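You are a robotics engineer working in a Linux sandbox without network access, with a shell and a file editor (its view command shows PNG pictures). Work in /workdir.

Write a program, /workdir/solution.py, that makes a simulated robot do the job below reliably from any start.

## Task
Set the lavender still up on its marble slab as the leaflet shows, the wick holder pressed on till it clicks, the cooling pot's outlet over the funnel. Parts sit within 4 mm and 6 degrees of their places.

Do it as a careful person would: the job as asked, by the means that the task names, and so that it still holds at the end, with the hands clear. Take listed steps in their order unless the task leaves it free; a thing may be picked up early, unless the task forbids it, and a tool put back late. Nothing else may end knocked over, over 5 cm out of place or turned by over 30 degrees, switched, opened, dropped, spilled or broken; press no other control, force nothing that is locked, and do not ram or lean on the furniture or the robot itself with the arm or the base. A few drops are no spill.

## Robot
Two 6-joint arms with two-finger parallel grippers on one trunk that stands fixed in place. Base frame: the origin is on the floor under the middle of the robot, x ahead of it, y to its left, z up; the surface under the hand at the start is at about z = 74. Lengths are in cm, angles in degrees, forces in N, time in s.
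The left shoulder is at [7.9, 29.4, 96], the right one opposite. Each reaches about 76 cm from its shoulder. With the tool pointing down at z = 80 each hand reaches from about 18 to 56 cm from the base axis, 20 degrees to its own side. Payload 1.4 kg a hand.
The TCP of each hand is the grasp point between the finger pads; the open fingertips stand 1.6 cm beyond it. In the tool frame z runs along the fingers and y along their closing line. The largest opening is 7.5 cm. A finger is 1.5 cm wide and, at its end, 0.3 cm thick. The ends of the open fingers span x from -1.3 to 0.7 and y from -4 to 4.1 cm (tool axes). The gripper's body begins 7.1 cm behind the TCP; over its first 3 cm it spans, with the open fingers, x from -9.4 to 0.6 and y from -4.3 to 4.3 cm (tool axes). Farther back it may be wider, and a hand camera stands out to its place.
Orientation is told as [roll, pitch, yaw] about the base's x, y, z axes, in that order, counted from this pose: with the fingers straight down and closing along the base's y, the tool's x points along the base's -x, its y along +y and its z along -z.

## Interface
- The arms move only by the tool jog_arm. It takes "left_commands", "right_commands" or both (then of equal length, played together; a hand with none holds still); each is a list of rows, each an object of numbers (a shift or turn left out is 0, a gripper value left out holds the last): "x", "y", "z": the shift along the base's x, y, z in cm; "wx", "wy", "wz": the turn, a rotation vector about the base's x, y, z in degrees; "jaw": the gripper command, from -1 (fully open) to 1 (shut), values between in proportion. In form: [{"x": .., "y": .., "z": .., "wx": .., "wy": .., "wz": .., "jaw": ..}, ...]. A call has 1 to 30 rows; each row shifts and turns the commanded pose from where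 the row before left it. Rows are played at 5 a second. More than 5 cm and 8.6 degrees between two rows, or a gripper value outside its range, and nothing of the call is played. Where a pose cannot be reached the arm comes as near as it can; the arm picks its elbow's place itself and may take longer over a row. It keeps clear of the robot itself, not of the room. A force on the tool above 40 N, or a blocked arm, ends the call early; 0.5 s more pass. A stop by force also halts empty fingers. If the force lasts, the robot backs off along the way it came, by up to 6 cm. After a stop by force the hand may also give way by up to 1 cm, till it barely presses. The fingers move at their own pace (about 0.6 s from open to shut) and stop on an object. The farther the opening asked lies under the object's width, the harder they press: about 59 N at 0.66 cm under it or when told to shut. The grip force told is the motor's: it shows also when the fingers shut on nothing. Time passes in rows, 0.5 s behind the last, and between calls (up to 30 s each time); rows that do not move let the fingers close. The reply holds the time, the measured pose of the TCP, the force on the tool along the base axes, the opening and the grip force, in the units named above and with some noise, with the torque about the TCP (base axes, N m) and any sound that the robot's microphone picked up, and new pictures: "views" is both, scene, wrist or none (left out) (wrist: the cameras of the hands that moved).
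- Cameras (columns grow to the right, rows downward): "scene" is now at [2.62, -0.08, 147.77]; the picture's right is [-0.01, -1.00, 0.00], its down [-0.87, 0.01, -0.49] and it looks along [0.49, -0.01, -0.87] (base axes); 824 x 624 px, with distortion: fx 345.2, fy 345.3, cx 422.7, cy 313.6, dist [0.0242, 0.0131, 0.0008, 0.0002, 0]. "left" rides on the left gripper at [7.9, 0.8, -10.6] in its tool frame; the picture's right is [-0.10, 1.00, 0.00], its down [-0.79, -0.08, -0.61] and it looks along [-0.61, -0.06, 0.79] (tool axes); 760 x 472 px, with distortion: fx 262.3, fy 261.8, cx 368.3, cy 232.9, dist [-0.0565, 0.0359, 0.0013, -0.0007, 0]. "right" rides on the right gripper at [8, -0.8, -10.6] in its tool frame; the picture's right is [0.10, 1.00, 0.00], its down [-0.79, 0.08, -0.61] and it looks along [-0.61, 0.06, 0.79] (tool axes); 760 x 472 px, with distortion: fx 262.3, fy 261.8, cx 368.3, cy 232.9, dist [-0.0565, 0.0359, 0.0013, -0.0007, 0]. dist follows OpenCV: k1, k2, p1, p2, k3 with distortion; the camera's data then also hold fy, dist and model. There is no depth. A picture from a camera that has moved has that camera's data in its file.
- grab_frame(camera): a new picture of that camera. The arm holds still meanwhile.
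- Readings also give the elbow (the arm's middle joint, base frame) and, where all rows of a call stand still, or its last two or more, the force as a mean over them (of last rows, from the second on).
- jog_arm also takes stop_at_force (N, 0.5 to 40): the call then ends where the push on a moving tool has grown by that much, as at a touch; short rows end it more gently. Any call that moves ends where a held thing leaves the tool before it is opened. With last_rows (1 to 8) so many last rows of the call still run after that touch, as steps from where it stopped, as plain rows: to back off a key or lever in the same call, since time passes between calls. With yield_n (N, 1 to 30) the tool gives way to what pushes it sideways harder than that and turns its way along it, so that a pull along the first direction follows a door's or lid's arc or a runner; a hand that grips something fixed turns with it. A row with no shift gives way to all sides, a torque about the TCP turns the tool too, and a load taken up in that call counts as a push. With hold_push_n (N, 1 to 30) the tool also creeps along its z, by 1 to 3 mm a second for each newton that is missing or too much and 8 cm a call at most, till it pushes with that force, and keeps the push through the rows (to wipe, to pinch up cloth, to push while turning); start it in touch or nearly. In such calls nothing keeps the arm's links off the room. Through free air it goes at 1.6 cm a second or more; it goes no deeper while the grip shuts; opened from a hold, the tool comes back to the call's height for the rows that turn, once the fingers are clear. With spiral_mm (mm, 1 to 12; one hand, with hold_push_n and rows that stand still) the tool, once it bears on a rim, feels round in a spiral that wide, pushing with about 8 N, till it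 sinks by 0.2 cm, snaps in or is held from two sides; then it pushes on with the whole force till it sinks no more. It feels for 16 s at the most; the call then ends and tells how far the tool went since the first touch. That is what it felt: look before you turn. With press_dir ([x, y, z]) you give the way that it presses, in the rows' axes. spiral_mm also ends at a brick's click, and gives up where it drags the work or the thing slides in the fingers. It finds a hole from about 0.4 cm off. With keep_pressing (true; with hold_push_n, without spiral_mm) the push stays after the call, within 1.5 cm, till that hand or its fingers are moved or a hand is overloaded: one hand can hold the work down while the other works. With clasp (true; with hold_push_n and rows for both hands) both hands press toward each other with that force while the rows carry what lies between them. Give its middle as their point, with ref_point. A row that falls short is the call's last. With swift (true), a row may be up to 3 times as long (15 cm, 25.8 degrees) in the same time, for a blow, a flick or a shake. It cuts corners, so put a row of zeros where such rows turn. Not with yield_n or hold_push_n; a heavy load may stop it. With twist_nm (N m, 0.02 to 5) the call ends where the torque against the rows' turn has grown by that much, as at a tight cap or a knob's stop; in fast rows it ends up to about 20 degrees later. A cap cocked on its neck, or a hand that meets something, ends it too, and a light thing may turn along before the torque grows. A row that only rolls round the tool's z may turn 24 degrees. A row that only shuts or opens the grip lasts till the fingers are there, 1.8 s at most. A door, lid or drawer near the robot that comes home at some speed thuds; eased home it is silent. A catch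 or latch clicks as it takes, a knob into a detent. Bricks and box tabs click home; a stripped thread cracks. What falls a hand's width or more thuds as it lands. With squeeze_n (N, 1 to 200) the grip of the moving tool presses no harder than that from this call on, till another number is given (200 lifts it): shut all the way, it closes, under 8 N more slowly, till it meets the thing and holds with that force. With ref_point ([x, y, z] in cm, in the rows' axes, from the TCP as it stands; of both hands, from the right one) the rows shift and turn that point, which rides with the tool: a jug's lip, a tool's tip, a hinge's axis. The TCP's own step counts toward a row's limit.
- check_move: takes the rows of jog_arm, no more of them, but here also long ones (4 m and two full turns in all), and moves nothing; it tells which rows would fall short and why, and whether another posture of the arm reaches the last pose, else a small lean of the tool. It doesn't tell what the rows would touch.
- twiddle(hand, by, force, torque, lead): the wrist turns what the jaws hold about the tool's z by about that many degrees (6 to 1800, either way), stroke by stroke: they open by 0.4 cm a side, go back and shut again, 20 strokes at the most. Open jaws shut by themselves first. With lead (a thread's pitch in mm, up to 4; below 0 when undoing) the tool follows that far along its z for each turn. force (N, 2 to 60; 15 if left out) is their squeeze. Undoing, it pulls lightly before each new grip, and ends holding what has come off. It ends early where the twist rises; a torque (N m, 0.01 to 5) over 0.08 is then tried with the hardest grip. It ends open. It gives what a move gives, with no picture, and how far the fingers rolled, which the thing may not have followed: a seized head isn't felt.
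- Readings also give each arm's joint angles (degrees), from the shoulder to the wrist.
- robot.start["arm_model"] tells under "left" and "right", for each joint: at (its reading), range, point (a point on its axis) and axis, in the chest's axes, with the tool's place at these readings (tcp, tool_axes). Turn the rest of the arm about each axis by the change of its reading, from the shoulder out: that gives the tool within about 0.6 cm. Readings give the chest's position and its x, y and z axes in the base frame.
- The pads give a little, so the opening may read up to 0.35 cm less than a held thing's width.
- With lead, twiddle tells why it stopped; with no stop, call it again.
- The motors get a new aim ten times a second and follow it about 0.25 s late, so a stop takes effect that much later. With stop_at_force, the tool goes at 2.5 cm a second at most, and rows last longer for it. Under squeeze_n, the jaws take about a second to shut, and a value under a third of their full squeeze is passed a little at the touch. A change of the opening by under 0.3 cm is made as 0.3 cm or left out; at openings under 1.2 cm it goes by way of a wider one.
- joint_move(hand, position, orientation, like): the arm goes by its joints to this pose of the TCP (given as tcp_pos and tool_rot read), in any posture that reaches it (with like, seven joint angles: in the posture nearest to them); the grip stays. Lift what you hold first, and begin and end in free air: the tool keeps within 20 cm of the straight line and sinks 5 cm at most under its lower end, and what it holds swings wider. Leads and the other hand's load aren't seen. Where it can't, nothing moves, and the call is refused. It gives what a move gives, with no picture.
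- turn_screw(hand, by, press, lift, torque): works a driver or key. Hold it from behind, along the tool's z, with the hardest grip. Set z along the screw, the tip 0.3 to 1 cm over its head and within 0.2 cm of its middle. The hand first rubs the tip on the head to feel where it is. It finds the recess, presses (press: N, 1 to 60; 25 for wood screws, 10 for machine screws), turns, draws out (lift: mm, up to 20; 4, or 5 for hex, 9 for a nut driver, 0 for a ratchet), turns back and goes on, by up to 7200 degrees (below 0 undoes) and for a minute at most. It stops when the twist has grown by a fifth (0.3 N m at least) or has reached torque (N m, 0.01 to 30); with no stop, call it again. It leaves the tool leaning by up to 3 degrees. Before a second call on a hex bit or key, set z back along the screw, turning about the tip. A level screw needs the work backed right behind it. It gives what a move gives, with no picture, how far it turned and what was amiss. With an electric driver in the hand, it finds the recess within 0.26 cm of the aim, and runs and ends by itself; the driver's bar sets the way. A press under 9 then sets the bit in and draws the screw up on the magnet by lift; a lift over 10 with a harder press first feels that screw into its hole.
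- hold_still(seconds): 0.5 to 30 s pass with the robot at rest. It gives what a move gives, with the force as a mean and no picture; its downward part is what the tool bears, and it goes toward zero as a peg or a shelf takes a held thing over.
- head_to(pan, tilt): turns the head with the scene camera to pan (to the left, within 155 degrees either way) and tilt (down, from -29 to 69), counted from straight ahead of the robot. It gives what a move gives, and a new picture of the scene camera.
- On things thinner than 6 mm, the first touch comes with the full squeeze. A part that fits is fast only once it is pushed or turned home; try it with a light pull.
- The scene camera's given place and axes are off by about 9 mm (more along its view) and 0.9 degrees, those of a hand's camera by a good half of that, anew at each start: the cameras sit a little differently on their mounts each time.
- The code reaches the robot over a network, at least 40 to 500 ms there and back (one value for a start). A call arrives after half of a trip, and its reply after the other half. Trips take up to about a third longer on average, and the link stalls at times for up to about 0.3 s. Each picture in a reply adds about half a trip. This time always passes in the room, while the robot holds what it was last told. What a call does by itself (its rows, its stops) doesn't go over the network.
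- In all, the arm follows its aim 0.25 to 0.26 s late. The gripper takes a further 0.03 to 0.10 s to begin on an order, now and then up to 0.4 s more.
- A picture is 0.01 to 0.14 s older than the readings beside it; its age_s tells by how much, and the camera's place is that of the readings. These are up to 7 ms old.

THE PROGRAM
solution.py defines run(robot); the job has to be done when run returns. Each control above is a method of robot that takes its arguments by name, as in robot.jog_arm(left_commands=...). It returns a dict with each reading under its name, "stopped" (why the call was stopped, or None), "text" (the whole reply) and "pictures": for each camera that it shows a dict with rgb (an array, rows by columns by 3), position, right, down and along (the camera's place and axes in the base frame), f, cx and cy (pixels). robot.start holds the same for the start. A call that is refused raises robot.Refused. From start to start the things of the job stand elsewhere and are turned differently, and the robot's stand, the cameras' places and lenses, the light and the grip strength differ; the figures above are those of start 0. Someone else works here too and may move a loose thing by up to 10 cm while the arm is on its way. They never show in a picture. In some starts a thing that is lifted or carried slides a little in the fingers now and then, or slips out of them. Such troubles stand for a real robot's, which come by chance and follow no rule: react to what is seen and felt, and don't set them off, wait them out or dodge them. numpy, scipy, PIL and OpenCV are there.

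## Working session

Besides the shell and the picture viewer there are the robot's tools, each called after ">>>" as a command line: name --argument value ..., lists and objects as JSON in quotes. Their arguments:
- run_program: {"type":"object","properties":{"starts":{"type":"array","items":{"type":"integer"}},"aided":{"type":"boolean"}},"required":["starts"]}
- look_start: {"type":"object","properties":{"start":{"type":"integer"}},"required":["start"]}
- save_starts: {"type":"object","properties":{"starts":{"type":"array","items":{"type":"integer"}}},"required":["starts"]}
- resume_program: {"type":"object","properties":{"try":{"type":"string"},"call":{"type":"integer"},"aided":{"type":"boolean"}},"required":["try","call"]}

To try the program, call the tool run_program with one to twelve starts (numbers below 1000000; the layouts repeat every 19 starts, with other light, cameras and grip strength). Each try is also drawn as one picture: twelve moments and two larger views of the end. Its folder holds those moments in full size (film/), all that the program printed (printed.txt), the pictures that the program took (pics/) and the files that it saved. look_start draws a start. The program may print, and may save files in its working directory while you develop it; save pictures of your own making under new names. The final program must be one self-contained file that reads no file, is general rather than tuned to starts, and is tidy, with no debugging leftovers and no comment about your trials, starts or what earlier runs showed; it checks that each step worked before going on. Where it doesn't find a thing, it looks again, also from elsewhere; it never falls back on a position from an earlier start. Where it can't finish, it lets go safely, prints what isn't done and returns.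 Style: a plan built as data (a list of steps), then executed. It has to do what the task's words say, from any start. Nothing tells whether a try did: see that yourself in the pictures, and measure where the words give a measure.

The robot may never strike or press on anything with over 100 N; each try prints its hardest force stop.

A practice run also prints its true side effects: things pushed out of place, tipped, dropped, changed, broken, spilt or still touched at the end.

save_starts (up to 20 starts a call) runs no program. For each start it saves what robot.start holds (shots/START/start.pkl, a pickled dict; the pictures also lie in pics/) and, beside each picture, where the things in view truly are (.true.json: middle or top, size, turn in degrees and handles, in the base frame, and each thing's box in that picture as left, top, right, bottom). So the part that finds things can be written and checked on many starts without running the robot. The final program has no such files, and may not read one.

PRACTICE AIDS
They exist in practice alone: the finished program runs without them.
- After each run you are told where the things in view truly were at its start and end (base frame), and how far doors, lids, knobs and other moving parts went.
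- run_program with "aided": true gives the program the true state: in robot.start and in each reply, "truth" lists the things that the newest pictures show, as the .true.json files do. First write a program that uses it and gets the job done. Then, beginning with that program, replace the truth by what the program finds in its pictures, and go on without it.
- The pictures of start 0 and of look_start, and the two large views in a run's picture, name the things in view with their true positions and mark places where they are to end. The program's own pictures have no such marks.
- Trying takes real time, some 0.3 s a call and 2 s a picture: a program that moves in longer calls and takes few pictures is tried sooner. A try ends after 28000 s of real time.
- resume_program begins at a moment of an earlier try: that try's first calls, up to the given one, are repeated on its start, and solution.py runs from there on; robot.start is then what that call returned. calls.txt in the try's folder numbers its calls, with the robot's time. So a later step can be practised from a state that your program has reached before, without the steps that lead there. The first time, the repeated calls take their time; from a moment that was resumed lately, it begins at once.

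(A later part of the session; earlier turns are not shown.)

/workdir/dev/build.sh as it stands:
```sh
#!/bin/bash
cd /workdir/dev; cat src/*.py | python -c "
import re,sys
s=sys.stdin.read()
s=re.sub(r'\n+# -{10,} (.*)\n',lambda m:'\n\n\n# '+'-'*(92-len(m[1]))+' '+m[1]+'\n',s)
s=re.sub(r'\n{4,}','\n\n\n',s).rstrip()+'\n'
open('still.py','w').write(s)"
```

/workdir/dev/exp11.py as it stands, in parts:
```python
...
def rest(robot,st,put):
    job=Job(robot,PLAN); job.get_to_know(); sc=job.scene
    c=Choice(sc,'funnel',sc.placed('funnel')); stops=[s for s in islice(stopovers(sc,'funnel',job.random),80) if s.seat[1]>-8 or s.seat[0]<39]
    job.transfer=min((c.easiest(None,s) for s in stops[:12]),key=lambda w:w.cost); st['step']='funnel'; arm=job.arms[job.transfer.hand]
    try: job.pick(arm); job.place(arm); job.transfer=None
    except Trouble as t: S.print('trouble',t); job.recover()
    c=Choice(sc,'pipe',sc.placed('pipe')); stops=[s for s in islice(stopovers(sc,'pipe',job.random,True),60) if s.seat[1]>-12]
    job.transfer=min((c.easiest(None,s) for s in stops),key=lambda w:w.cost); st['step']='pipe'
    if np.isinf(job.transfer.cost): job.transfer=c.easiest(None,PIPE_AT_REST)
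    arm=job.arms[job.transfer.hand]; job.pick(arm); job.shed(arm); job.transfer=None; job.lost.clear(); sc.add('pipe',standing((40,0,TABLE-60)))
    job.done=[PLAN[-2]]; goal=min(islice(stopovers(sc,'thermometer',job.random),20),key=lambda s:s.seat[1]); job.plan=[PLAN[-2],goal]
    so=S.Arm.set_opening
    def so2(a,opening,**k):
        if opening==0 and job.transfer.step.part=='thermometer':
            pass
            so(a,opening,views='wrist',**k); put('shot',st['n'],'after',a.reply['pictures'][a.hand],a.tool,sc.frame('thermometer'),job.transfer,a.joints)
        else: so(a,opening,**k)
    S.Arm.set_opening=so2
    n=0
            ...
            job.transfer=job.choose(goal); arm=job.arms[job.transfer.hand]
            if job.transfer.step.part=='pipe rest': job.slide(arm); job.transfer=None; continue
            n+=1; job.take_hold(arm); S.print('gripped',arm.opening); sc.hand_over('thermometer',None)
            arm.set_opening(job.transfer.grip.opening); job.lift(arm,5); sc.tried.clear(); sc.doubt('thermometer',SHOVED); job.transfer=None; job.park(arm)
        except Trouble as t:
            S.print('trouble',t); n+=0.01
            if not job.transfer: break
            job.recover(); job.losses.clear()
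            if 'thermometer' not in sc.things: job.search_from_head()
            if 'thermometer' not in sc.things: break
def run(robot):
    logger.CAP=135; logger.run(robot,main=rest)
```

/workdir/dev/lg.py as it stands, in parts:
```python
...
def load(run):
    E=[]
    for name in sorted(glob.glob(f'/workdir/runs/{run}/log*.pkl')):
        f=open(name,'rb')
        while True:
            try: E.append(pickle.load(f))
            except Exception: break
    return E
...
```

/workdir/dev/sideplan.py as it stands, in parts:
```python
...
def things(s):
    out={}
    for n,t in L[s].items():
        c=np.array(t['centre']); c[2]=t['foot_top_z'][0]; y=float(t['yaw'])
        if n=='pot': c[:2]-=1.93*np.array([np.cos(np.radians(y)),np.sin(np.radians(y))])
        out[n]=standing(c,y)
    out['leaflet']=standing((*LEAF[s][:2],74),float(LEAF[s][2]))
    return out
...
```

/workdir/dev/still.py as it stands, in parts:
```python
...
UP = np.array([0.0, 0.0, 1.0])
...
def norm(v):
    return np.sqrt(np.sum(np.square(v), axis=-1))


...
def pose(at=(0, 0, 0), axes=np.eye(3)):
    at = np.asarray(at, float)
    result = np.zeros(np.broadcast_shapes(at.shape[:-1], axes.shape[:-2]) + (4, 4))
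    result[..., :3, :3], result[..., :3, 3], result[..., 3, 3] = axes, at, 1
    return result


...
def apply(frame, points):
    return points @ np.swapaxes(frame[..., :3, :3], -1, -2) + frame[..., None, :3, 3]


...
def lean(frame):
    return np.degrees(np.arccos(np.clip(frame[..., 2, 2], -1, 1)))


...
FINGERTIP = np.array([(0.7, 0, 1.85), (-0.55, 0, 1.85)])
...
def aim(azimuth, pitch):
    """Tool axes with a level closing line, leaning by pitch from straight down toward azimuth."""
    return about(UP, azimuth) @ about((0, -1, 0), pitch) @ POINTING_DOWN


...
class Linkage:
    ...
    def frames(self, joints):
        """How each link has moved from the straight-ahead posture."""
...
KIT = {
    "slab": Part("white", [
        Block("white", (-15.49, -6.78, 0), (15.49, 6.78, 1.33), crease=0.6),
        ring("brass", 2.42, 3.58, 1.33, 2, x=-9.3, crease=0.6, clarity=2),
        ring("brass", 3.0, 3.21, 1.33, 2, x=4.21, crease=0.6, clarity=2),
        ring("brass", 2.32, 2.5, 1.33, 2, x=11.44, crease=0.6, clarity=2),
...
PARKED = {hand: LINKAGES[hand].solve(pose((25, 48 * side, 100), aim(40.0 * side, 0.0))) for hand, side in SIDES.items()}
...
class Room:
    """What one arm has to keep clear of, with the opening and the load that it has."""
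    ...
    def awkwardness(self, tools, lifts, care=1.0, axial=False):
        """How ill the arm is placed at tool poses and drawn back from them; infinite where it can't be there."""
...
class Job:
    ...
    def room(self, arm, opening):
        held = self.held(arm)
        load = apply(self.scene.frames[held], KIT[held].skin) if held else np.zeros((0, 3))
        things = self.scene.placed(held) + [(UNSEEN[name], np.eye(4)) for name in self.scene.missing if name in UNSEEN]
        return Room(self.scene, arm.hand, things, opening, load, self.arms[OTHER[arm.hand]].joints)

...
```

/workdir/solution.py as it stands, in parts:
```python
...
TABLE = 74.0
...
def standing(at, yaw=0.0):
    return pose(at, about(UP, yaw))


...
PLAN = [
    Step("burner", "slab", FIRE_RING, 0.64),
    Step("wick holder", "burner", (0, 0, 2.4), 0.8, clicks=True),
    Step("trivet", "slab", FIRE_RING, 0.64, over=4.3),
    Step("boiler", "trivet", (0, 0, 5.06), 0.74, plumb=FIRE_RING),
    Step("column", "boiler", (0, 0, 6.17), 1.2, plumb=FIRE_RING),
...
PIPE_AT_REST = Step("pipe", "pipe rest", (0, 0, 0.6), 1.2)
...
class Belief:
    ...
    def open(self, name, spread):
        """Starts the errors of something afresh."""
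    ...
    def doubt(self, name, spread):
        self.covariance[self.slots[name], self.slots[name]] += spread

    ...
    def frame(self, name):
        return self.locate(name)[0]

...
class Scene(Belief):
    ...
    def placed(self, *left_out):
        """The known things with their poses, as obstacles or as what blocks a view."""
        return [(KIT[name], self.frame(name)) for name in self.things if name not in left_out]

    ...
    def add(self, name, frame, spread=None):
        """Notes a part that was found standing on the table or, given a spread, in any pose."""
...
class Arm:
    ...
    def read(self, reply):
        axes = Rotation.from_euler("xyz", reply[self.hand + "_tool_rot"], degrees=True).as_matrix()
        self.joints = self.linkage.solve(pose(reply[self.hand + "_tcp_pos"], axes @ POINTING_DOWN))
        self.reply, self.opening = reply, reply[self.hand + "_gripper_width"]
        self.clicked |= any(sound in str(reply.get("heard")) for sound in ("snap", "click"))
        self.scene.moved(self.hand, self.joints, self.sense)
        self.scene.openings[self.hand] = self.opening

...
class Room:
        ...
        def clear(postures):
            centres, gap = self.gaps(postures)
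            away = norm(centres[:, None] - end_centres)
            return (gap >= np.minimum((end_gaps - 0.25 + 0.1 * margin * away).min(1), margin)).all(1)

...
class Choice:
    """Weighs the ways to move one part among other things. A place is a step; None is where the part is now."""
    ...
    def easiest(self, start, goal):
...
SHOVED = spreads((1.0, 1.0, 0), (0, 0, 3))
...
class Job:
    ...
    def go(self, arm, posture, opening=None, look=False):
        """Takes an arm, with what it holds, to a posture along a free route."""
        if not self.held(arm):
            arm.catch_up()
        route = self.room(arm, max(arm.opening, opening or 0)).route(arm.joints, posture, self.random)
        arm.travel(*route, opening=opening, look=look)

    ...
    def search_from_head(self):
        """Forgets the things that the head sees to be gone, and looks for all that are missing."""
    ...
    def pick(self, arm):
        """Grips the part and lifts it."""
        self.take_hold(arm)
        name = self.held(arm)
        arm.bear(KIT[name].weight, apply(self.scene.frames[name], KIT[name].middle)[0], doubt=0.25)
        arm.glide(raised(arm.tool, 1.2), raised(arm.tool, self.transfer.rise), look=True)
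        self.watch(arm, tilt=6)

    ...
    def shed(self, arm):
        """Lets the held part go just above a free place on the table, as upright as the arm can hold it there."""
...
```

```bash
cd /workdir/dev; export OMP_NUM_THREADS=1 OPENBLAS_NUM_THREADS=1; cat src/50_belief.py; ls /workdir/runs | tail -40; python lg.py 048_start105 20 48 | cut -c1-200
```

```text
# ------------------------------------------------------------------------------------- belief

# An arm's errors: joint offsets, flex under its weight, backlash, base shift, and the slack that is left.
OFFSETS, FLEX, BACKLASH, BASE, SLACK = slice(0, 6), slice(6, 12), slice(12, 18), slice(18, 21), slice(21, 27)
SLACK_SPREAD = spreads(0.15, 0.3)
ARM_SPREAD = block_diag(np.diag(np.r_[[2.2] * 6, 0.01, 0.15, 0.15, 0.4, 0.4, 0.4, [0.12] * 6, 0.2, 0.2, 0.3] ** 2),
                        SLACK_SPREAD)


class Belief:
    """A Kalman filter over the errors of both arms and the poses of cameras and things.

    A camera or thing either stands in the room or rides with a hand; its pose and its errors
    are then kept in that hand's tool frame.
    """

    def __init__(self):
        self.covariance, self.slots = np.zeros((0, 0)), {}
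        self.errors, self.postures, self.frames, self.carriers = {}, {}, {}, {}
        for hand in SIDES:
            self.errors[hand] = np.zeros(len(ARM_SPREAD))
            self.postures[hand] = STRAIGHT_AHEAD, np.zeros(6)
            self.open(hand, ARM_SPREAD)
            self.put(hand + " camera", MOUNTS[hand], spreads((0.35, 0.35, 0.45), 0.35), hand)

    def open(self, name, spread):
        """Starts the errors of something afresh."""
        if name not in self.slots:
            self.slots[name] = slice(len(self.covariance), len(self.covariance) + len(spread))
            self.covariance = np.pad(self.covariance, (0, len(spread)))
        slot = self.slots[name]
        self.covariance[slot], self.covariance[:, slot] = 0, 0
        self.covariance[slot, slot] = spread

    def put(self, name, frame, spread, carrier=None):
        self.frames[name], self.carriers[name] = frame, carrier
        self.open(name, spread)

    def doubt(self, name, spread):
        self.covariance[self.slots[name], self.slots[name]] += spread

    def moved(self, hand, joints, sense):
        """Takes a new reading of an arm; its slack is forgotten as the posture changes."""
        kept = np.exp(-norm(joints - self.postures[hand][0]) / 25)
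        self.postures[hand] = joints, sense
        slot = np.arange(len(self.covariance))[self.slots[hand]][SLACK]
        self.errors[hand][SLACK] *= kept
        self.covariance[slot] *= kept
        self.covariance[:, slot] *= kept
        self.covariance[np.ix_(slot, slot)] += (1 - kept ** 2) * SLACK_SPREAD

    def bias(self, hand, joints):
        """By how much the joints truly stand off their readings."""
        errors = self.errors[hand]
        return errors[OFFSETS] + errors[FLEX] * LINKAGES[hand].weight_moments(joints)

    def tool(self, hand, joints):
        """The true pose of a tool at these readings."""
        errors, sense = self.errors[hand], self.postures[hand][1]
        tool = LINKAGES[hand].tool(joints + self.bias(hand, joints) + errors[BACKLASH] * sense)
        return nudged(tool, errors[SLACK] + np.r_[errors[BASE], 0, 0, 0])

    def posture(self, hand, tool):
        """The readings at which a tool truly has this pose; NaN where there are none."""
        linkage = LINKAGES[hand]
        joints = linkage.solve(tool) - self.bias(hand, self.postures[hand][0])
        for _ in range(3):
            if np.isfinite(joints).all():
                joints = joints + np.linalg.solve(linkage.jacobian(joints + self.bias(hand, joints), tool[:3, 3]),
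                                                  motion_between(self.tool(hand, joints), tool))
        return joints

    def locate(self, name):
        """The pose of something in the room, and how it depends on the filter's errors."""
        slopes = np.zeros((6, len(self.covariance)))
        if name in SIDES:
            (joints, sense), linkage = self.postures[name], LINKAGES[name]
            tool = self.tool(name, joints)
            turning = linkage.jacobian(joints + self.bias(name, joints), tool[:3, 3])
            slopes[:, self.slots[name]] = np.c_[turning, turning * linkage.weight_moments(joints), turning * sense,
                                                np.eye(6, 3), np.eye(6)]
            return tool, slopes
        base = np.eye(4)
        if self.carriers[name]:
            base, slopes = self.locate(self.carriers[name])
            slopes = carried(base[:3, :3] @ self.frames[name][:3, 3]) @ slopes
        slopes[:, self.slots[name]] = block_diag(base[:3, :3], base[:3, :3])
        return base @ self.frames[name], slopes

    def frame(self, name):
        return self.locate(name)[0]

    def against(self, name, other):
        """The pose of something, and how the errors move it as seen from something else."""
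        (frame, slopes), (base, base_slopes) = self.locate(name), self.locate(other)
        return frame, slopes - carried(frame[:3, 3] - base[:3, 3]) @ base_slopes

    def hand_over(self, name, carrier):
        """Lets a thing ride with a hand from now on, or stand in the room."""
        frame, slopes = self.against(name, carrier) if carrier else self.locate(name)
        back = np.linalg.inv(self.frame(carrier)) if carrier else np.eye(4)
        change = np.eye(len(self.covariance))
        change[self.slots[name]] = block_diag(back[:3, :3], back[:3, :3]) @ slopes
        self.covariance = change @ self.covariance @ change.T
        self.frames[name], self.carriers[name] = back @ frame, carrier

    def learn(self, slopes, information, vector):
        """Takes in evidence, in information form, about the quantities slopes @ errors."""
        shared = self.covariance @ slopes.T
        gain = shared @ np.linalg.inv(np.eye(len(slopes)) + information @ slopes @ shared)
        self.covariance -= gain @ information @ shared.T
        self.covariance = (self.covariance + self.covariance.T) / 2
        correction = gain @ vector
        for name, slot in self.slots.items():
            if name in SIDES:
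                self.errors[name] += correction[slot]
            else:
                self.frames[name] = nudged(self.frames[name], correction[slot])

    def tie(self, name, other, frame, spread):
        """Takes in that a thing has this pose and is fixed to another, within a spread."""
        now, slopes = self.against(name, other) if other else self.locate(name)
        information = np.linalg.inv(spread)
        self.learn(slopes, information, information @ motion_between(now, frame))
039_start67
039_start77
039_start78
039_start86
044_start104
044_start105
044_start106
044_start107
044_start108
044_start109
044_start110
044_start111
044_start112
044_start113
044_start114
045_start2000
045_start2001
045_start2002
045_start2003
045_start2004
045_start2005
045_start2006
045_start2007
045_start2008
045_start2009
046_start105
046_start2005
046_start67
046_start86
047_start2005
048_start105
048_start124
048_start143
048_start162
048_start181
048_start200
048_start2005
048_start219
048_start238
048_start86
20 t53 r146 tour/peer/go/catch_up 0r  [ 49.2  -39.58  96.1 ] F [-4.  1. -1.] w 7.5 
21 t56 r156 tour/peer/go/travel 16r  [42.9  -6.15 97.93] F [5. 2. 1.] w 7.5 
   see21 tri43 boi41 sie40 dom39 col31 bur68 wic76
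22 t58 r160 tour/peer/go/catch_up 0r  [42.89 -6.15 97.93] F [5. 3. 2.] w 7.5 
23 t62 r169 tour/peer/go/travel 17r  [ 32.78 -22.05  94.72] F [-0.  0.  2.] w 7.5 
   see23 sla54 ped57 coi56 tri52 boi46 fun41
24 t72 r197 take_hold/go/catch_up 0r  [ 32.72 -22.1   94.62] F [-1.  0.  1.] w 7.5 
25 t74 r206 take_hold/go/travel 10r  [ 50.01 -38.01  81.03] F [-6.  2.  1.] w 5.6 
   see25 sla42 pip70 fla0 pot50 the61 fun79 | true-sla [  4.4 -24.    0.4] err [0.82 0.07 0.09] tilt 0/0.0
26 t77 r213 take_hold/glide 7r  [ 50.43 -37.7   77.52] F [ 0. -1.  2.] w 5.6 
   see26 pip74 the60 fun68 | true-sla [  4.4 -24.    0.4] err [0.82 0.1  0.09] tilt 0/0.0
27 t79 r218 take_hold/glide 4r  [ 50.14 -37.41  76.71] F [-1.  0.  3.] w 5.6 
28 t81 r222 take_hold/set_opening 1r {'squeeze_n': 22} [ 50.21 -37.46  76.65] F [-1.  0.  4.] w 3.51 
29 t83 r230 glide 8r  [ 50.15 -37.46  81.18] F [ 0.  0. -2.] w 3.51 
   load 0.03
   see29 sla47 pip79 pot49 the60 fun62 | true-sla [  4.2 -24.    4.9] err [0.85 0.07 0.01] tilt 1/0.4
30 t88 r244 carry/go/travel 15r  [34.29 -7.91 78.97] F [-0. -0.  1.] w 3.51 
   load 0.02
   see30 sla52 tri43 sie46 the58 wic48 fun60 | true-fla [ 1.  28.6  1.2] err [-10.08   1.58  -0.02] tilt 0/0.5
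31 t90 r253 lower/glide 5r  [34.51 -8.06 77.6 ] F [-1.  0.  2.] w 3.51 
   load 0.02
   see31 sla51 sie52 the48 fun53 | true-fla [ 1.2 28.6 -0.2] err [-10.1    1.55   0.03] tilt 1/0.1
32 t92 r258 lower/poise/trim/trim 3r  [34.68 -8.05 77.23] F [-0.  1.  1.] w 3.51 
33 t94 r262 lower/sink/glide 4r  [34.55 -8.17 76.75] F [-4. -2.  2.] w 3.51 
34 t94 r265 lower/look 1r  [34.56 -8.17 76.75] F [-2. -2.  1.] w 3.51 
   see34 sla49 sie56 the54 fun57 | true-fla [ 1.3 28.4 -1. ] err [-10.16   1.59  -0.02] tilt 1/0.1
35 t97 r272 release/set_opening 1r  [34.66 -8.11 76.77] F [-4. -2.  2.] w 5.61 
36 t98 r277 release/glide 7r  [34.72 -8.09 81.31] F [ 1.  0. -2.] w 5.61 
   see36 sla49 ped64 pip63 pot58 tri40 sie50 bur50 the58 wic57 fun74 | true-fla [ 1.3 28.4 -1.1] err [-10.11   1.61   0.07] tilt 0/0.0
37 t103 r288 take_hold/go/catch_up 0r  [34.77 -8.03 81.39] F [ 0.  1. -2.] w 5.61 
38 t106 r295 take_hold/go/travel 14r  [ 63.69 -36.2   88.26] F [-8.  0.  0.] w 3.63 
   see38 pip76 the50 pip56 | true-sla [ 17.4 -29.3   4.4] err [ 1.12  0.49 -0.03] tilt 0/0.0
39 t109 r301 take_hold/glide 7r  [ 63.56 -35.99  84.42] F [-0. -0.  2.] w 3.63 
   see39 pip69 the60 pip54 | true-sla [ 17.4 -29.3   4.4] err [ 1.11  0.49 -0.03] tilt 0/0.0
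40 t111 r306 take_hold/glide 4r  [ 63.56 -35.89  83.73] F [0. 0. 2.] w 3.63 
41 t113 r308 take_hold/line_up/trim 3r  [ 63.46 -35.8   83.65] F [-0. -0.  1.] w 3.63 
42 t114 r310 take_hold/set_opening 1r {'squeeze_n': 60.0} [ 63.36 -35.81  83.57] F [-0. -1. -0.] w 1.48 
43 t116 r317 glide 8r  [ 63.41 -35.84  88.06] F [-1. -0. -4.] w 1.47 
   load 1.06
   see43 pip67 the56 pip50 | true-sla [ 17.1 -29.2   8.5] err [1.23 0.5  0.04] tilt 1/0.8
44 t122 r338 go/travel 14r  [ 40.82 -32.66  91.63] F [ 6. -1. -1.] w 1.44 
   load 1.11
45 t125 r348 glide 11r  [ 40.77 -32.66  85.27] F [0. 0. 2.] w 1.44 
   load 1.14
46 t126 r351 withdraw/set_opening 1r  [ 41.   -32.69  85.29] F [-0.  0.  3.] w 3.64 
47 t128 r356 withdraw/lift/glide 11r  [ 41.05 -32.69  96.29] F [ 0.  0. -2.] w 3.64 
PLAN thermometer onto  right cost 16.0 pitch 58
48 t140 r397 go/catch_up 0r  [ 41.15 -32.71  96.51] F [ 0.  0. -2.] w 3.64 
```

```bash
cd /workdir/dev; python - <<'E'
s=open('exp11.py').read()
old=s[s.index("    c=Choice(sc,'pipe',sc.placed('pipe'))"):s.index("    job.done=[PLAN[-2]]")]
new='''    c=Choice(sc,'pipe',sc.placed('pipe')); job.transfer=c.easiest(None,PIPE_AT_REST); st['step']='pipe'
    arm=job.arms[job.transfer.hand]; job.pick(arm)
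    m,tb=S.MIDDLE,S.TABLE; p=sc.frame('slab')[:2,3]; go=job.go
    def go2(*a,**k):
        S.TABLE=tb; sc.things.append('slab'); go(*a,**k)
    sc.things.remove('slab'); S.MIDDLE=np.array([p-(2,5),p+(2,5)]); S.TABLE=tb+2.2; job.go=go2
    job.shed(arm); job.go=go; S.MIDDLE=m; job.transfer=None; job.lost.clear(); sc.add('pipe',standing((40,0,TABLE-60)))
    if 'pipe rest' not in sc.things: sc.things.append('pipe rest')
'''
s=s.replace(old,new).replace("            pass\n","").replace("logger.CAP=135","logger.CAP=125")
s=s.replace("            if 'thermometer' not in sc.things: job.search_from_head()\n","""            if 'thermometer' not in sc.things: sc.things.append('thermometer'); sc.doubt('thermometer',SHOVED); job.lost.clear()
""")
open('exp11.py','w').write(s)
E
cat exp11.py; ./build.sh; printf "import sys; sys.path.insert(0,'/workdir/dev')\nfrom exp11 import run\n" > ../solution.py
```

```text
"""practice: clear the way to the far thermometer, then grip it several times"""
import os,re,logger,numpy as np, still as S
from still import *
def rest(robot,st,put):
    job=Job(robot,PLAN); job.get_to_know(); sc=job.scene
    c=Choice(sc,'funnel',sc.placed('funnel')); stops=[s for s in islice(stopovers(sc,'funnel',job.random),80) if s.seat[1]>-8 or s.seat[0]<39]
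    job.transfer=min((c.easiest(None,s) for s in stops[:12]),key=lambda w:w.cost); st['step']='funnel'; arm=job.arms[job.transfer.hand]
    try: job.pick(arm); job.place(arm); job.transfer=None
    except Trouble as t: S.print('trouble',t); job.recover()
    c=Choice(sc,'pipe',sc.placed('pipe')); job.transfer=c.easiest(None,PIPE_AT_REST); st['step']='pipe'
    arm=job.arms[job.transfer.hand]; job.pick(arm)
    m,tb=S.MIDDLE,S.TABLE; p=sc.frame('slab')[:2,3]; go=job.go
    def go2(*a,**k):
        S.TABLE=tb; sc.things.append('slab'); go(*a,**k)
    sc.things.remove('slab'); S.MIDDLE=np.array([p-(2,5),p+(2,5)]); S.TABLE=tb+2.2; job.go=go2
    job.shed(arm); job.go=go; S.MIDDLE=m; job.transfer=None; job.lost.clear(); sc.add('pipe',standing((40,0,TABLE-60)))
    if 'pipe rest' not in sc.things: sc.things.append('pipe rest')
    job.done=[PLAN[-2]]; goal=min(islice(stopovers(sc,'thermometer',job.random),20),key=lambda s:s.seat[1]); job.plan=[PLAN[-2],goal]
    so=S.Arm.set_opening
    def so2(a,opening,**k):
        if opening==0 and job.transfer.step.part=='thermometer':
            so(a,opening,views='wrist',**k); put('shot',st['n'],'after',a.reply['pictures'][a.hand],a.tool,sc.frame('thermometer'),job.transfer,a.joints)
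        else: so(a,opening,**k)
    S.Arm.set_opening=so2
    n=0
    while n<3:
        try:
            job.transfer=job.choose(goal); arm=job.arms[job.transfer.hand]
            if job.transfer.step.part=='pipe rest': job.slide(arm); job.transfer=None; continue
            n+=1; job.take_hold(arm); S.print('gripped',arm.opening); sc.hand_over('thermometer',None)
            arm.set_opening(job.transfer.grip.opening); job.lift(arm,5); sc.tried.clear(); sc.doubt('thermometer',SHOVED); job.transfer=None; job.park(arm)
        except Trouble as t:
            S.print('trouble',t); n+=0.01
            if not job.transfer: break
            job.recover(); job.losses.clear()
            if 'thermometer' not in sc.things: sc.things.append('thermometer'); sc.doubt('thermometer',SHOVED); job.lost.clear()
            if 'thermometer' not in sc.things: break
def run(robot):
    logger.CAP=125; logger.run(robot,main=rest)
```

>>> run_program --starts '[2005,105,86,124,143,162,200,238]' --aided true

```text
start 2005: the program ran to its end; ended at 125 s after 47 calls; force stops 0; side effects: hs neck is still touched; picture: runs/049_start2005/film.png
truly, at the start (base frame, cm): marble slab middle [46.1, -13.7, 75.0], turned -87.0 degrees; spirit burner middle [43.3, 40.5, 75.6], turned -68.0 degrees; iron trivet middle [44.1, 14.3, 76.9], turned 82.0 degrees; copper boiler middle [56.3, 14.7, 77.7], turned -88.0 degrees; copper column middle [67.9, 27.1, 76.8], turned 163.0 degrees; lavender sieve middle [33.0, 22.7, 77.0], turned 168.0 degrees; onion dome middle [55.5, 26.1, 77.3], turned 91.0 degrees; scent flask middle [42.3, -37.6, 76.5], turned -73.0 degrees; little funnel middle [50.5, -37.7, 75.4], turned -24.0 degrees; walnut pedestal middle [33.2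, -23.1, 77.5], turned -175.0 degrees; cooling pot middle [61.5, -18.0, 77.7], turned 68.0 degrees; cooling coil middle [36.3, -53.1, 79.2], turned -56.0 degrees; swan neck pipe middle [63.5, -43.0, 79.4], turned -90.0 degrees; still thermometer middle [76.6, -38.8, 75.1], turned 100.0 degrees; wick holder middle [61.1, 0.0, 74.9], turned -10.0 degrees; pipe holder middle [61.0, -43.0, 77.2], turned -90.0 degrees
truly, at the end (base frame, cm): marble slab middle [46.1, -13.7, 75.0], turned -87.0 degrees; spirit burner middle [43.3, 40.5, 75.6], turned -68.0 degrees; iron trivet middle [44.1, 14.3, 76.9], turned 82.0 degrees; copper boiler middle [56.3, 14.7, 77.7], turned -88.0 degrees; copper column middle [67.9, 27.1, 76.8], turned 163.0 degrees; lavender sieve middle [33.0, 22.7, 77.0], turned 168.0 degrees; onion dome middle [55.5, 26.1, 77.3], turned 91.0 degrees; scent flask middle [42.3, -37.6, 76.5], turned -73.0 degrees; little funnel middle [34.8, -8.0, 75.4], turned -2.0 degrees; walnut pedestal middle [33.2, -23.1, 77.5], turned -175.0 degrees; cooling pot middle [61.5, -18.0, 77.7], turned 68.0 degrees; swan neck pipe middle [63.3, -42.9, 83.5], turned -91.0 degrees; still thermometer middle [76.6, -38.8, 75.1], turned 100.0 degrees; wick holder middle [61.1, 0.0, 74.9], turned -10.0 degrees; pipe holder middle [60.9, -43.0, 77.2], turned -90.0 degrees; leaflet middle [83.5, -6.7, 87.3], turned -91.0 degrees
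Traceback (most recent call last):
  File "/workdir/dev/logger.py", line 36, in run
    try: main(Spy(),st,put) if main else S.run(Spy())
         ~~~~^^^^^^^^^^^^^^
  File "/workdir/dev/exp11.py", line 16, in rest
    job.shed(arm); job.go=go; S.MIDDLE=m; job.transfer=None; job.lost.clear(); sc.add('pipe',standing((40,0,TABLE-60)))
    ~~~~~~~~^^^^^
  File "/workdir/dev/still.py", line 2449, in shed
    raise Trouble(f"there is no room for the {name}")
still.Trouble: there is no room for the pipe

calls 47 sim 124.9 real 381

start 105: the program ran to its end; ended at 114 s after 43 calls; force stops 0; side effects: hs neck is still touched; picture: runs/049_start105/film.png
truly, at the start (base frame, cm): marble slab middle [46.1, -13.7, 75.0], turned -87.0 degrees; spirit burner middle [43.3, 40.5, 75.6], turned -68.0 degrees; iron trivet middle [44.1, 14.3, 76.9], turned 82.0 degrees; copper boiler middle [56.3, 14.7, 77.7], turned -88.0 degrees; copper column middle [67.9, 27.1, 76.8], turned 163.0 degrees; lavender sieve middle [33.0, 22.7, 77.0], turned 168.0 degrees; onion dome middle [55.5, 26.1, 77.3], turned 91.0 degrees; scent flask middle [42.3, -37.6, 76.5], turned -73.0 degrees; little funnel middle [50.5, -37.7, 75.4], turned -24.0 degrees; walnut pedestal middle [33.2, -23.1, 77.5], turned -175.0 degrees; cooling pot middle [61.5, -18.0, 77.7], turned 68.0 degrees; cooling coil middle [36.3, -53.1, 79.2], turned -56.0 degrees; swan neck pipe middle [63.5, -43.0, 79.4], turned -90.0 degrees; still thermometer middle [76.6, -38.8, 75.1], turned 100.0 degrees; wick holder middle [61.1, 0.0, 74.9], turned -10.0 degrees; pipe holder middle [61.0, -43.0, 77.2], turned -90.0 degrees
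truly, at the end (base frame, cm): marble slab middle [46.1, -13.7, 75.0], turned -87.0 degrees; spirit burner middle [43.3, 40.5, 75.6], turned -68.0 degrees; iron trivet middle [44.1, 14.3, 76.9], turned 82.0 degrees; copper boiler middle [56.3, 14.7, 77.7], turned -88.0 degrees; copper column middle [67.9, 27.1, 76.8], turned 163.0 degrees; lavender sieve middle [33.0, 22.7, 77.0], turned 168.0 degrees; onion dome middle [55.5, 26.1, 77.3], turned 91.0 degrees; scent flask middle [42.3, -37.6, 76.5], turned -73.0 degrees; little funnel middle [34.6, -7.3, 75.4], turned 4.0 degrees; walnut pedestal middle [33.2, -23.1, 77.5], turned -175.0 degrees; cooling pot middle [61.5, -18.0, 77.7], turned 68.0 degrees; swan neck pipe middle [62.7, -42.8, 83.5], turned -95.0 degrees; still thermometer middle [76.6, -38.8, 75.1], turned 100.0 degrees; wick holder middle [61.1, 0.0, 74.9], turned -10.0 degrees; pipe holder middle [60.7, -43.0, 77.2], turned -91.0 degrees; leaflet middle [83.5, -6.7, 87.3], turned -91.0 degrees
Traceback (most recent call last):
  File "/workdir/dev/logger.py", line 36, in run
    try: main(Spy(),st,put) if main else S.run(Spy())
         ~~~~^^^^^^^^^^^^^^
  File "/workdir/dev/exp11.py", line 16, in rest
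    job.shed(arm); job.go=go; S.MIDDLE=m; job.transfer=None; job.lost.clear(); sc.add('pipe',standing((40,0,TABLE-60)))
    ~~~~~~~~^^^^^
  File "/workdir/dev/still.py", line 2449, in shed
    raise Trouble(f"there is no room for the {name}")
still.Trouble: there is no room for the pipe

calls 43 sim 113.7 real 344

start 86: the program ran to its end; ended at 124 s after 44 calls; force stops 0; side effects: hs neck is still touched; picture: runs/049_start86/film.png
truly, at the start (base frame, cm): marble slab middle [46.1, -13.7, 75.0], turned -87.0 degrees; spirit burner middle [43.3, 40.5, 75.6], turned -68.0 degrees; iron trivet middle [44.1, 14.3, 76.9], turned 82.0 degrees; copper boiler middle [56.3, 14.7, 77.7], turned -88.0 degrees; copper column middle [67.9, 27.1, 76.8], turned 163.0 degrees; lavender sieve middle [33.0, 22.7, 77.0], turned 168.0 degrees; onion dome middle [55.5, 26.1, 77.3], turned 91.0 degrees; scent flask middle [42.3, -37.6, 76.5], turned -73.0 degrees; little funnel middle [50.5, -37.7, 75.4], turned -24.0 degrees; walnut pedestal middle [33.2, -23.1, 77.5], turned -175.0 degrees; cooling pot middle [61.5, -18.0, 77.7], turned 68.0 degrees; cooling coil middle [36.3, -53.1, 79.2], turned -56.0 degrees; swan neck pipe middle [63.5, -43.0, 79.4], turned -90.0 degrees; still thermometer middle [76.6, -38.8, 75.1], turned 100.0 degrees; wick holder middle [61.1, 0.0, 74.9], turned -10.0 degrees; spindle holder middle [42.5, 85.5, 76.2], turned -90.0 degrees
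truly, at the end (base frame, cm): marble slab middle [46.1, -13.7, 75.0], turned -87.0 degrees; spirit burner middle [43.3, 40.5, 75.6], turned -68.0 degrees; iron trivet middle [44.1, 14.3, 76.9], turned 82.0 degrees; copper boiler middle [56.3, 14.7, 77.7], turned -88.0 degrees; copper column middle [67.9, 27.1, 76.8], turned 163.0 degrees; lavender sieve middle [33.0, 22.7, 77.0], turned 168.0 degrees; onion dome middle [55.5, 26.1, 77.3], turned 91.0 degrees; scent flask middle [42.3, -37.6, 76.5], turned -73.0 degrees; little funnel middle [35.6, 5.4, 75.4], turned 36.0 degrees; walnut pedestal middle [33.2, -23.1, 77.5], turned -175.0 degrees; cooling pot middle [61.5, -18.0, 77.7], turned 68.0 degrees; cooling coil middle [36.3, -53.1, 79.2], turned -56.0 degrees; swan neck pipe middle [62.7, -42.8, 83.6], turned -95.0 degrees; still thermometer middle [76.6, -38.8, 75.1], turned 100.0 degrees; wick holder middle [61.1, 0.0, 74.9], turned -10.0 degrees; pipe holder middle [60.6, -42.8, 77.2], turned -93.0 degrees
Traceback (most recent call last):
  File "/workdir/dev/logger.py", line 36, in run
    try: main(Spy(),st,put) if main else S.run(Spy())
         ~~~~^^^^^^^^^^^^^^
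  File "/workdir/dev/exp11.py", line 16, in rest
    job.shed(arm); job.go=go; S.MIDDLE=m; job.transfer=None; job.lost.clear(); sc.add('pipe',standing((40,0,TABLE-60)))
    ~~~~~~~~^^^^^
  File "/workdir/dev/still.py", line 2449, in shed
    raise Trouble(f"there is no room for the {name}")
still.Trouble: there is no room for the pipe

calls 44 sim 124.2 real 375

start 124: the program ran to its end; ended at 121 s after 43 calls; force stops 0; side effects: hs neck is still touched; picture: runs/049_start124/film.png
truly, at the start (base frame, cm): marble slab middle [46.1, -13.7, 75.0], turned -87.0 degrees; spirit burner middle [43.3, 40.5, 75.6], turned -68.0 degrees; iron trivet middle [44.1, 14.3, 76.9], turned 82.0 degrees; copper boiler middle [56.3, 14.7, 77.7], turned -88.0 degrees; copper column middle [67.9, 27.1, 76.8], turned 163.0 degrees; lavender sieve middle [33.0, 22.7, 77.0], turned 168.0 degrees; onion dome middle [55.5, 26.1, 77.3], turned 91.0 degrees; scent flask middle [42.3, -37.6, 76.5], turned -73.0 degrees; little funnel middle [50.5, -37.7, 75.4], turned -24.0 degrees; walnut pedestal middle [33.2, -23.1, 77.5], turned -175.0 degrees; cooling pot middle [61.5, -18.0, 77.7], turned 68.0 degrees; cooling coil middle [36.3, -53.1, 79.2], turned -56.0 degrees; swan neck pipe middle [63.5, -43.0, 79.4], turned -90.0 degrees; still thermometer middle [76.6, -38.8, 75.1], turned 100.0 degrees; wick holder middle [61.1, 0.0, 74.9], turned -10.0 degrees; pipe holder middle [61.0, -43.0, 77.2], turned -90.0 degrees
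truly, at the end (base frame, cm): marble slab middle [46.1, -13.7, 75.0], turned -87.0 degrees; spirit burner middle [43.3, 40.5, 75.6], turned -68.0 degrees; iron trivet middle [44.1, 14.3, 76.9], turned 82.0 degrees; copper boiler middle [56.3, 14.7, 77.7], turned -88.0 degrees; copper column middle [67.9, 27.1, 76.8], turned 163.0 degrees; lavender sieve middle [33.0, 22.7, 77.0], turned 168.0 degrees; onion dome middle [55.5, 26.1, 77.3], turned 91.0 degrees; scent flask middle [42.3, -37.6, 76.5], turned -73.0 degrees; little funnel middle [34.5, -34.0, 75.4], turned 52.0 degrees; walnut pedestal middle [33.2, -23.1, 77.5], turned -175.0 degrees; cooling pot middle [61.5, -18.0, 77.7], turned 68.0 degrees; cooling coil middle [36.3, -53.1, 79.2], turned -56.0 degrees; swan neck pipe middle [62.9, -42.8, 83.5], turned -95.0 degrees; still thermometer middle [76.6, -38.8, 75.1], turned 100.0 degrees; wick holder middle [61.1, 0.0, 74.9], turned -10.0 degrees; pipe holder middle [60.8, -42.9, 77.2], turned -91.0 degrees
Traceback (most recent call last):
  File "/workdir/dev/logger.py", line 36, in run
    try: main(Spy(),st,put) if main else S.run(Spy())
         ~~~~^^^^^^^^^^^^^^
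  File "/workdir/dev/exp11.py", line 16, in rest
    job.shed(arm); job.go=go; S.MIDDLE=m; job.transfer=None; job.lost.clear(); sc.add('pipe',standing((40,0,TABLE-60)))
    ~~~~~~~~^^^^^
  File "/workdir/dev/still.py", line 2449, in shed
    raise Trouble(f"there is no room for the {name}")
still.Trouble: there is no room for the pipe

calls 43 sim 121.0 real 369

start 143: the program ran to its end; ended at 121 s after 46 calls; force stops 0; side effects: hs neck is still touched; picture: runs/049_start143/film.png
truly, at the start (base frame, cm): marble slab middle [46.1, -13.7, 75.0], turned -87.0 degrees; spirit burner middle [43.3, 40.5, 75.6], turned -68.0 degrees; iron trivet middle [44.1, 14.3, 76.9], turned 82.0 degrees; copper boiler middle [56.3, 14.7, 77.7], turned -88.0 degrees; copper column middle [67.9, 27.1, 76.8], turned 163.0 degrees; lavender sieve middle [33.0, 22.7, 77.0], turned 168.0 degrees; onion dome middle [55.5, 26.1, 77.3], turned 91.0 degrees; scent flask middle [42.3, -37.6, 76.5], turned -73.0 degrees; little funnel middle [50.5, -37.7, 75.4], turned -24.0 degrees; walnut pedestal middle [33.2, -23.1, 77.5], turned -175.0 degrees; cooling pot middle [61.5, -18.0, 77.7], turned 68.0 degrees; cooling coil middle [36.3, -53.1, 79.2], turned -56.0 degrees; swan neck pipe middle [63.5, -43.0, 79.4], turned -90.0 degrees; still thermometer middle [76.6, -38.8, 75.1], turned 100.0 degrees; wick holder middle [61.1, 0.0, 74.9], turned -10.0 degrees; pipe holder middle [61.0, -43.0, 77.2], turned -90.0 degrees
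truly, at the end (base frame, cm): marble slab middle [46.1, -13.7, 75.0], turned -87.0 degrees; spirit burner middle [43.3, 40.5, 75.6], turned -68.0 degrees; iron trivet middle [44.1, 14.3, 76.9], turned 82.0 degrees; copper boiler middle [56.3, 14.7, 77.7], turned -88.0 degrees; copper column middle [67.9, 27.1, 76.8], turned 163.0 degrees; lavender sieve middle [33.0, 22.7, 77.0], turned 168.0 degrees; onion dome middle [55.5, 26.1, 77.3], turned 91.0 degrees; scent flask middle [42.3, -37.6, 76.5], turned -73.0 degrees; little funnel middle [34.5, -7.5, 75.4], turned 14.0 degrees; walnut pedestal middle [33.2, -23.1, 77.5], turned -175.0 degrees; cooling pot middle [61.5, -18.0, 77.7], turned 68.0 degrees; cooling coil middle [36.3, -53.1, 79.2], turned -56.0 degrees; swan neck pipe middle [63.5, -43.0, 83.8], turned -90.0 degrees; still thermometer middle [76.6, -38.8, 75.1], turned 100.0 degrees; wick holder middle [61.1, 0.0, 74.9], turned -10.0 degrees; pipe holder middle [60.9, -43.0, 77.2], turned -90.0 degrees
Traceback (most recent call last):
  File "/workdir/dev/logger.py", line 36, in run
    try: main(Spy(),st,put) if main else S.run(Spy())
         ~~~~^^^^^^^^^^^^^^
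  File "/workdir/dev/exp11.py", line 16, in rest
    job.shed(arm); job.go=go; S.MIDDLE=m; job.transfer=None; job.lost.clear(); sc.add('pipe',standing((40,0,TABLE-60)))
    ~~~~~~~~^^^^^
  File "/workdir/dev/still.py", line 2449, in shed
    raise Trouble(f"there is no room for the {name}")
still.Trouble: there is no room for the pipe

calls 46 sim 121.4 real 375

start 162: the program ran to its end; ended at 119 s after 45 calls; force stops 0; side effects: hs neck is still touched; picture: runs/049_start162/film.png
truly, at the start (base frame, cm): marble slab middle [46.1, -13.7, 75.0], turned -87.0 degrees; spirit burner middle [43.3, 40.5, 75.6], turned -68.0 degrees; iron trivet middle [44.1, 14.3, 76.9], turned 82.0 degrees; copper boiler middle [56.3, 14.7, 77.7], turned -88.0 degrees; copper column middle [67.9, 27.1, 76.8], turned 163.0 degrees; lavender sieve middle [33.0, 22.7, 77.0], turned 168.0 degrees; onion dome middle [55.5, 26.1, 77.3], turned 91.0 degrees; scent flask middle [42.3, -37.6, 76.5], turned -73.0 degrees; little funnel middle [50.5, -37.7, 75.4], turned -24.0 degrees; walnut pedestal middle [33.2, -23.1, 77.5], turned -175.0 degrees; cooling pot middle [61.5, -18.0, 77.7], turned 68.0 degrees; cooling coil middle [36.3, -53.1, 79.2], turned -56.0 degrees; swan neck pipe middle [63.5, -43.0, 79.4], turned -90.0 degrees; still thermometer middle [76.6, -38.8, 75.1], turned 100.0 degrees; wick holder middle [61.1, 0.0, 74.9], turned -10.0 degrees; pipe holder middle [61.0, -43.0, 77.2], turned -90.0 degrees
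truly, at the end (base frame, cm): marble slab middle [46.1, -13.7, 75.0], turned -87.0 degrees; spirit burner middle [43.3, 40.5, 75.6], turned -68.0 degrees; iron trivet middle [44.1, 14.3, 76.9], turned 82.0 degrees; copper boiler middle [56.3, 14.7, 77.7], turned -88.0 degrees; copper column middle [67.9, 27.1, 76.8], turned 163.0 degrees; lavender sieve middle [33.0, 22.7, 77.0], turned 168.0 degrees; onion dome middle [55.5, 26.1, 77.3], turned 91.0 degrees; scent flask middle [42.3, -37.6, 76.5], turned -73.0 degrees; little funnel middle [34.9, -8.1, 75.4], turned -7.0 degrees; walnut pedestal middle [33.2, -23.1, 77.5], turned -175.0 degrees; cooling pot middle [61.5, -18.0, 77.7], turned 68.0 degrees; cooling coil middle [36.3, -53.1, 79.2], turned -56.0 degrees; swan neck pipe middle [63.4, -43.0, 83.8], turned -90.0 degrees; still thermometer middle [76.6, -38.8, 75.1], turned 100.0 degrees; wick holder middle [61.1, 0.0, 74.9], turned -10.0 degrees; pipe holder middle [60.9, -43.0, 77.2], turned -90.0 degrees
Traceback (most recent call last):
  File "/workdir/dev/logger.py", line 36, in run
    try: main(Spy(),st,put) if main else S.run(Spy())
         ~~~~^^^^^^^^^^^^^^
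  File "/workdir/dev/exp11.py", line 16, in rest
    job.shed(arm); job.go=go; S.MIDDLE=m; job.transfer=None; job.lost.clear(); sc.add('pipe',standing((40,0,TABLE-60)))
    ~~~~~~~~^^^^^
  File "/workdir/dev/still.py", line 2449, in shed
    raise Trouble(f"there is no room for the {name}")
still.Trouble: there is no room for the pipe

calls 45 sim 119.2 real 363

start 200: the program ran to its end; ended at 119 s after 44 calls; force stops 0; side effects: hs neck is still touched; picture: runs/049_start200/film.png
truly, at the start (base frame, cm): marble slab middle [46.1, -13.7, 75.0], turned -87.0 degrees; spirit burner middle [43.3, 40.5, 75.6], turned -68.0 degrees; iron trivet middle [44.1, 14.3, 76.9], turned 82.0 degrees; copper boiler middle [56.3, 14.7, 77.7], turned -88.0 degrees; copper column middle [67.9, 27.1, 76.8], turned 163.0 degrees; lavender sieve middle [33.0, 22.7, 77.0], turned 168.0 degrees; onion dome middle [55.5, 26.1, 77.3], turned 91.0 degrees; scent flask middle [42.3, -37.6, 76.5], turned -73.0 degrees; little funnel middle [50.5, -37.7, 75.4], turned -24.0 degrees; walnut pedestal middle [33.2, -23.1, 77.5], turned -175.0 degrees; cooling pot middle [61.5, -18.0, 77.7], turned 68.0 degrees; cooling coil middle [36.3, -53.1, 79.2], turned -56.0 degrees; swan neck pipe middle [63.5, -43.0, 79.4], turned -90.0 degrees; still thermometer middle [76.6, -38.8, 75.1], turned 100.0 degrees; wick holder middle [61.1, 0.0, 74.9], turned -10.0 degrees; pipe holder middle [61.0, -43.0, 77.2], turned -90.0 degrees
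truly, at the end (base frame, cm): marble slab middle [46.1, -13.7, 75.0], turned -87.0 degrees; spirit burner middle [43.3, 40.5, 75.6], turned -68.0 degrees; iron trivet middle [44.1, 14.3, 76.9], turned 82.0 degrees; copper boiler middle [56.3, 14.7, 77.7], turned -88.0 degrees; copper column middle [67.9, 27.1, 76.8], turned 163.0 degrees; lavender sieve middle [33.0, 22.7, 77.0], turned 168.0 degrees; onion dome middle [55.5, 26.1, 77.3], turned 91.0 degrees; scent flask middle [42.3, -37.6, 76.5], turned -73.0 degrees; little funnel middle [36.5, 6.2, 75.4], turned 38.0 degrees; walnut pedestal middle [33.2, -23.1, 77.5], turned -175.0 degrees; cooling pot middle [61.5, -18.0, 77.7], turned 68.0 degrees; cooling coil middle [36.3, -53.1, 79.2], turned -56.0 degrees; swan neck pipe middle [63.3, -43.0, 83.8], turned -91.0 degrees; still thermometer middle [76.6, -38.8, 75.1], turned 100.0 degrees; wick holder middle [61.1, 0.0, 74.9], turned -10.0 degrees; pipe holder middle [60.9, -43.0, 77.2], turned -91.0 degrees
Traceback (most recent call last):
  File "/workdir/dev/logger.py", line 36, in run
    try: main(Spy(),st,put) if main else S.run(Spy())
         ~~~~^^^^^^^^^^^^^^
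  File "/workdir/dev/exp11.py", line 16, in rest
    job.shed(arm); job.go=go; S.MIDDLE=m; job.transfer=None; job.lost.clear(); sc.add('pipe',standing((40,0,TABLE-60)))
    ~~~~~~~~^^^^^
  File "/workdir/dev/still.py", line 2449, in shed
    raise Trouble(f"there is no room for the {name}")
still.Trouble: there is no room for the pipe

calls 44 sim 118.8 real 359

start 238: the program ran to its end; ended at 116 s after 45 calls; force stops 0; side effects: none; picture: runs/049_start238/film.png
truly, at the start (base frame, cm): marble slab middle [46.1, -13.7, 75.0], turned -87.0 degrees; spirit burner middle [43.3, 40.5, 75.6], turned -68.0 degrees; iron trivet middle [44.1, 14.3, 76.9], turned 82.0 degrees; copper boiler middle [56.3, 14.7, 77.7], turned -88.0 degrees; copper column middle [67.9, 27.1, 76.8], turned 163.0 degrees; lavender sieve middle [33.0, 22.7, 77.0], turned 168.0 degrees; onion dome middle [55.5, 26.1, 77.3], turned 91.0 degrees; scent flask middle [42.3, -37.6, 76.5], turned -73.0 degrees; little funnel middle [50.5, -37.7, 75.4], turned -24.0 degrees; walnut pedestal middle [33.2, -23.1, 77.5], turned -175.0 degrees; cooling pot middle [61.5, -18.0, 77.7], turned 68.0 degrees; cooling coil middle [36.3, -53.1, 79.2], turned -56.0 degrees; swan neck pipe middle [63.5, -43.0, 79.4], turned -90.0 degrees; still thermometer middle [76.6, -38.8, 75.1], turned 100.0 degrees; wick holder middle [61.1, 0.0, 74.9], turned -10.0 degrees; pipe holder middle [61.0, -43.0, 77.2], turned -90.0 degrees
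truly, at the end (base frame, cm): marble slab middle [46.1, -13.7, 75.0], turned -87.0 degrees; spirit burner middle [43.3, 40.5, 75.6], turned -68.0 degrees; iron trivet middle [44.1, 14.3, 76.9], turned 82.0 degrees; copper boiler middle [56.3, 14.7, 77.7], turned -88.0 degrees; copper column middle [67.9, 27.1, 76.8], turned 163.0 degrees; lavender sieve middle [33.0, 22.7, 77.0], turned 168.0 degrees; onion dome middle [55.5, 26.1, 77.3], turned 91.0 degrees; scent flask middle [42.3, -37.6, 76.5], turned -73.0 degrees; little funnel middle [36.1, 6.6, 75.4], turned 36.0 degrees; walnut pedestal middle [33.2, -23.1, 77.5], turned -175.0 degrees; cooling pot middle [61.5, -18.0, 77.7], turned 68.0 degrees; cooling coil middle [36.3, -53.1, 79.2], turned -56.0 degrees; swan neck pipe middle [63.4, -43.0, 79.4], turned -90.0 degrees; still thermometer middle [76.6, -38.8, 75.1], turned 100.0 degrees; wick holder middle [61.1, 0.0, 74.9], turned -10.0 degrees; pipe holder middle [60.9, -43.0, 77.2], turned -90.0 degrees
Traceback (most recent call last):
  File "/workdir/dev/logger.py", line 36, in run
    try: main(Spy(),st,put) if main else S.run(Spy())
         ~~~~^^^^^^^^^^^^^^
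  File "/workdir/dev/exp11.py", line 11, in rest
    arm=job.arms[job.transfer.hand]; job.pick(arm)
                                     ~~~~~~~~^^^^^
  File "/workdir/dev/still.py", line 2329, in pick
    arm.glide(raised(arm.tool, 1.2), raised(arm.tool, self.transfer.rise), look=True)
    ~~~~~~~~~^^^^^^^^^^^^^^^^^^^^^^^^^^^^^^^^^^^^^^^^^^^^^^^^^^^^^^^^^^^^^^^^^^^^^^^^
  File "/workdir/dev/still.py", line 1661, in glide
    self.follow(np.array(postures), **options)
    ~~~~~~~~~~~^^^^^^^^^^^^^^^^^^^^^^^^^^^^^^^
  File "/workdir/dev/logger.py", line 32, in fo2
    q0,l0,lag=a.joints,a.load,a.lag; fo(a,postures,**k); put('follow',st['n'],st['step'],dict(h=a.hand,q0=q0,goal=postures[-1],q=a.joints,cmd=a.command,sense=a.sense,load0=l0,load=a.load,give=a.give(a.joints),lag=lag,stack=stack()))
                                     ~~^^^^^^^^^^^^^^^^
  File "/workdir/dev/still.py", line 1623, in follow
    self.play(commands, **options)
    ~~~~~~~~~^^^^^^^^^^^^^^^^^^^^^
  File "/workdir/dev/still.py", line 1605, in play
    self.jog(rows[begin:begin + 30], **({"views": "wrist"} if look and begin + 30 >= len(rows) else {}))
    ~~~~~~~~^^^^^^^^^^^^^^^^^^^^^^^^^^^^^^^^^^^^^^^^^^^^^^^^^^^^^^^^^^^^^^^^^^^^^^^^^^^^^^^^^^^^^^^^^^^^
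  File "/workdir/dev/still.py", line 1566, in jog
    raise Trouble(self.reply["stopped"])
still.Trouble: stopped in row 6 (right hand): the held thing left the tool; the commanded pose is now the measured one

calls 45 sim 116.4 real 347
```

```bash
cd /workdir; cp runs/045_start2000/solution.py solution.py; cd dev; export OMP_NUM_THREADS=1 OPENBLAS_NUM_THREADS=1; cat > t45.py <<'E'
from lg import *
import still as S
for run in ['049_start105','049_start2005','049_start86','049_start143']:
    E=load(run); e=[e for e in E if e[0]=='see'][-1]; sc=pickle.loads(e[5])
    name='pipe'; room=S.Room(sc,'right',sc.placed(name),3.6,apply(sc.frames[name],KIT[name].skin),S.PARKED['left'])
    p=sc.frame('slab')[:2,3]; rnd=np.random.default_rng(0)
    axes=aim(*np.meshgrid(np.arange(0,360,30.),np.arange(-15,55,15.))).reshape(-1,3,3)
    lowest=(np.vstack([room.load,FINGERTIP])@axes[:,2].T).min(0)
    spots=rnd.uniform((*(p-(3,8)),TABLE+3.2),(*(p+(3,8)),TABLE+3.2),(40,1,3))
    tools=pose(spots-np.outer(lowest,UP),axes).reshape(-1,4,4); held=tools@sc.frames[name]
    off=norm(apply(held,KIT[name].middle)[:,0,:2]-p)
    costs=room.awkwardness(tools,(0,6))+0.3*off
    print(run,sc.carriers['pipe'],costs.min(),off[costs.argmin()],lean(held)[costs.argmin()],tools[costs.argmin()][:3,3])
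E
python t45.py
```

```text
049_start105 right 1.3400704870679025 2.548777240853902 17.446516956427537 [44.72 -6.1  88.71]
049_start2005 right 1.3962083245750665 2.738487618043433 16.459871230747726 [44.6  -5.32 88.64]
049_start86 right 1.3669029173117049 2.6358173741935227 16.953116296068245 [43.97 -5.97 88.7 ]
049_start143 right 1.3743509158057865 2.661079158740355 17.13897463801506 [44.74 -5.86 88.71]
```

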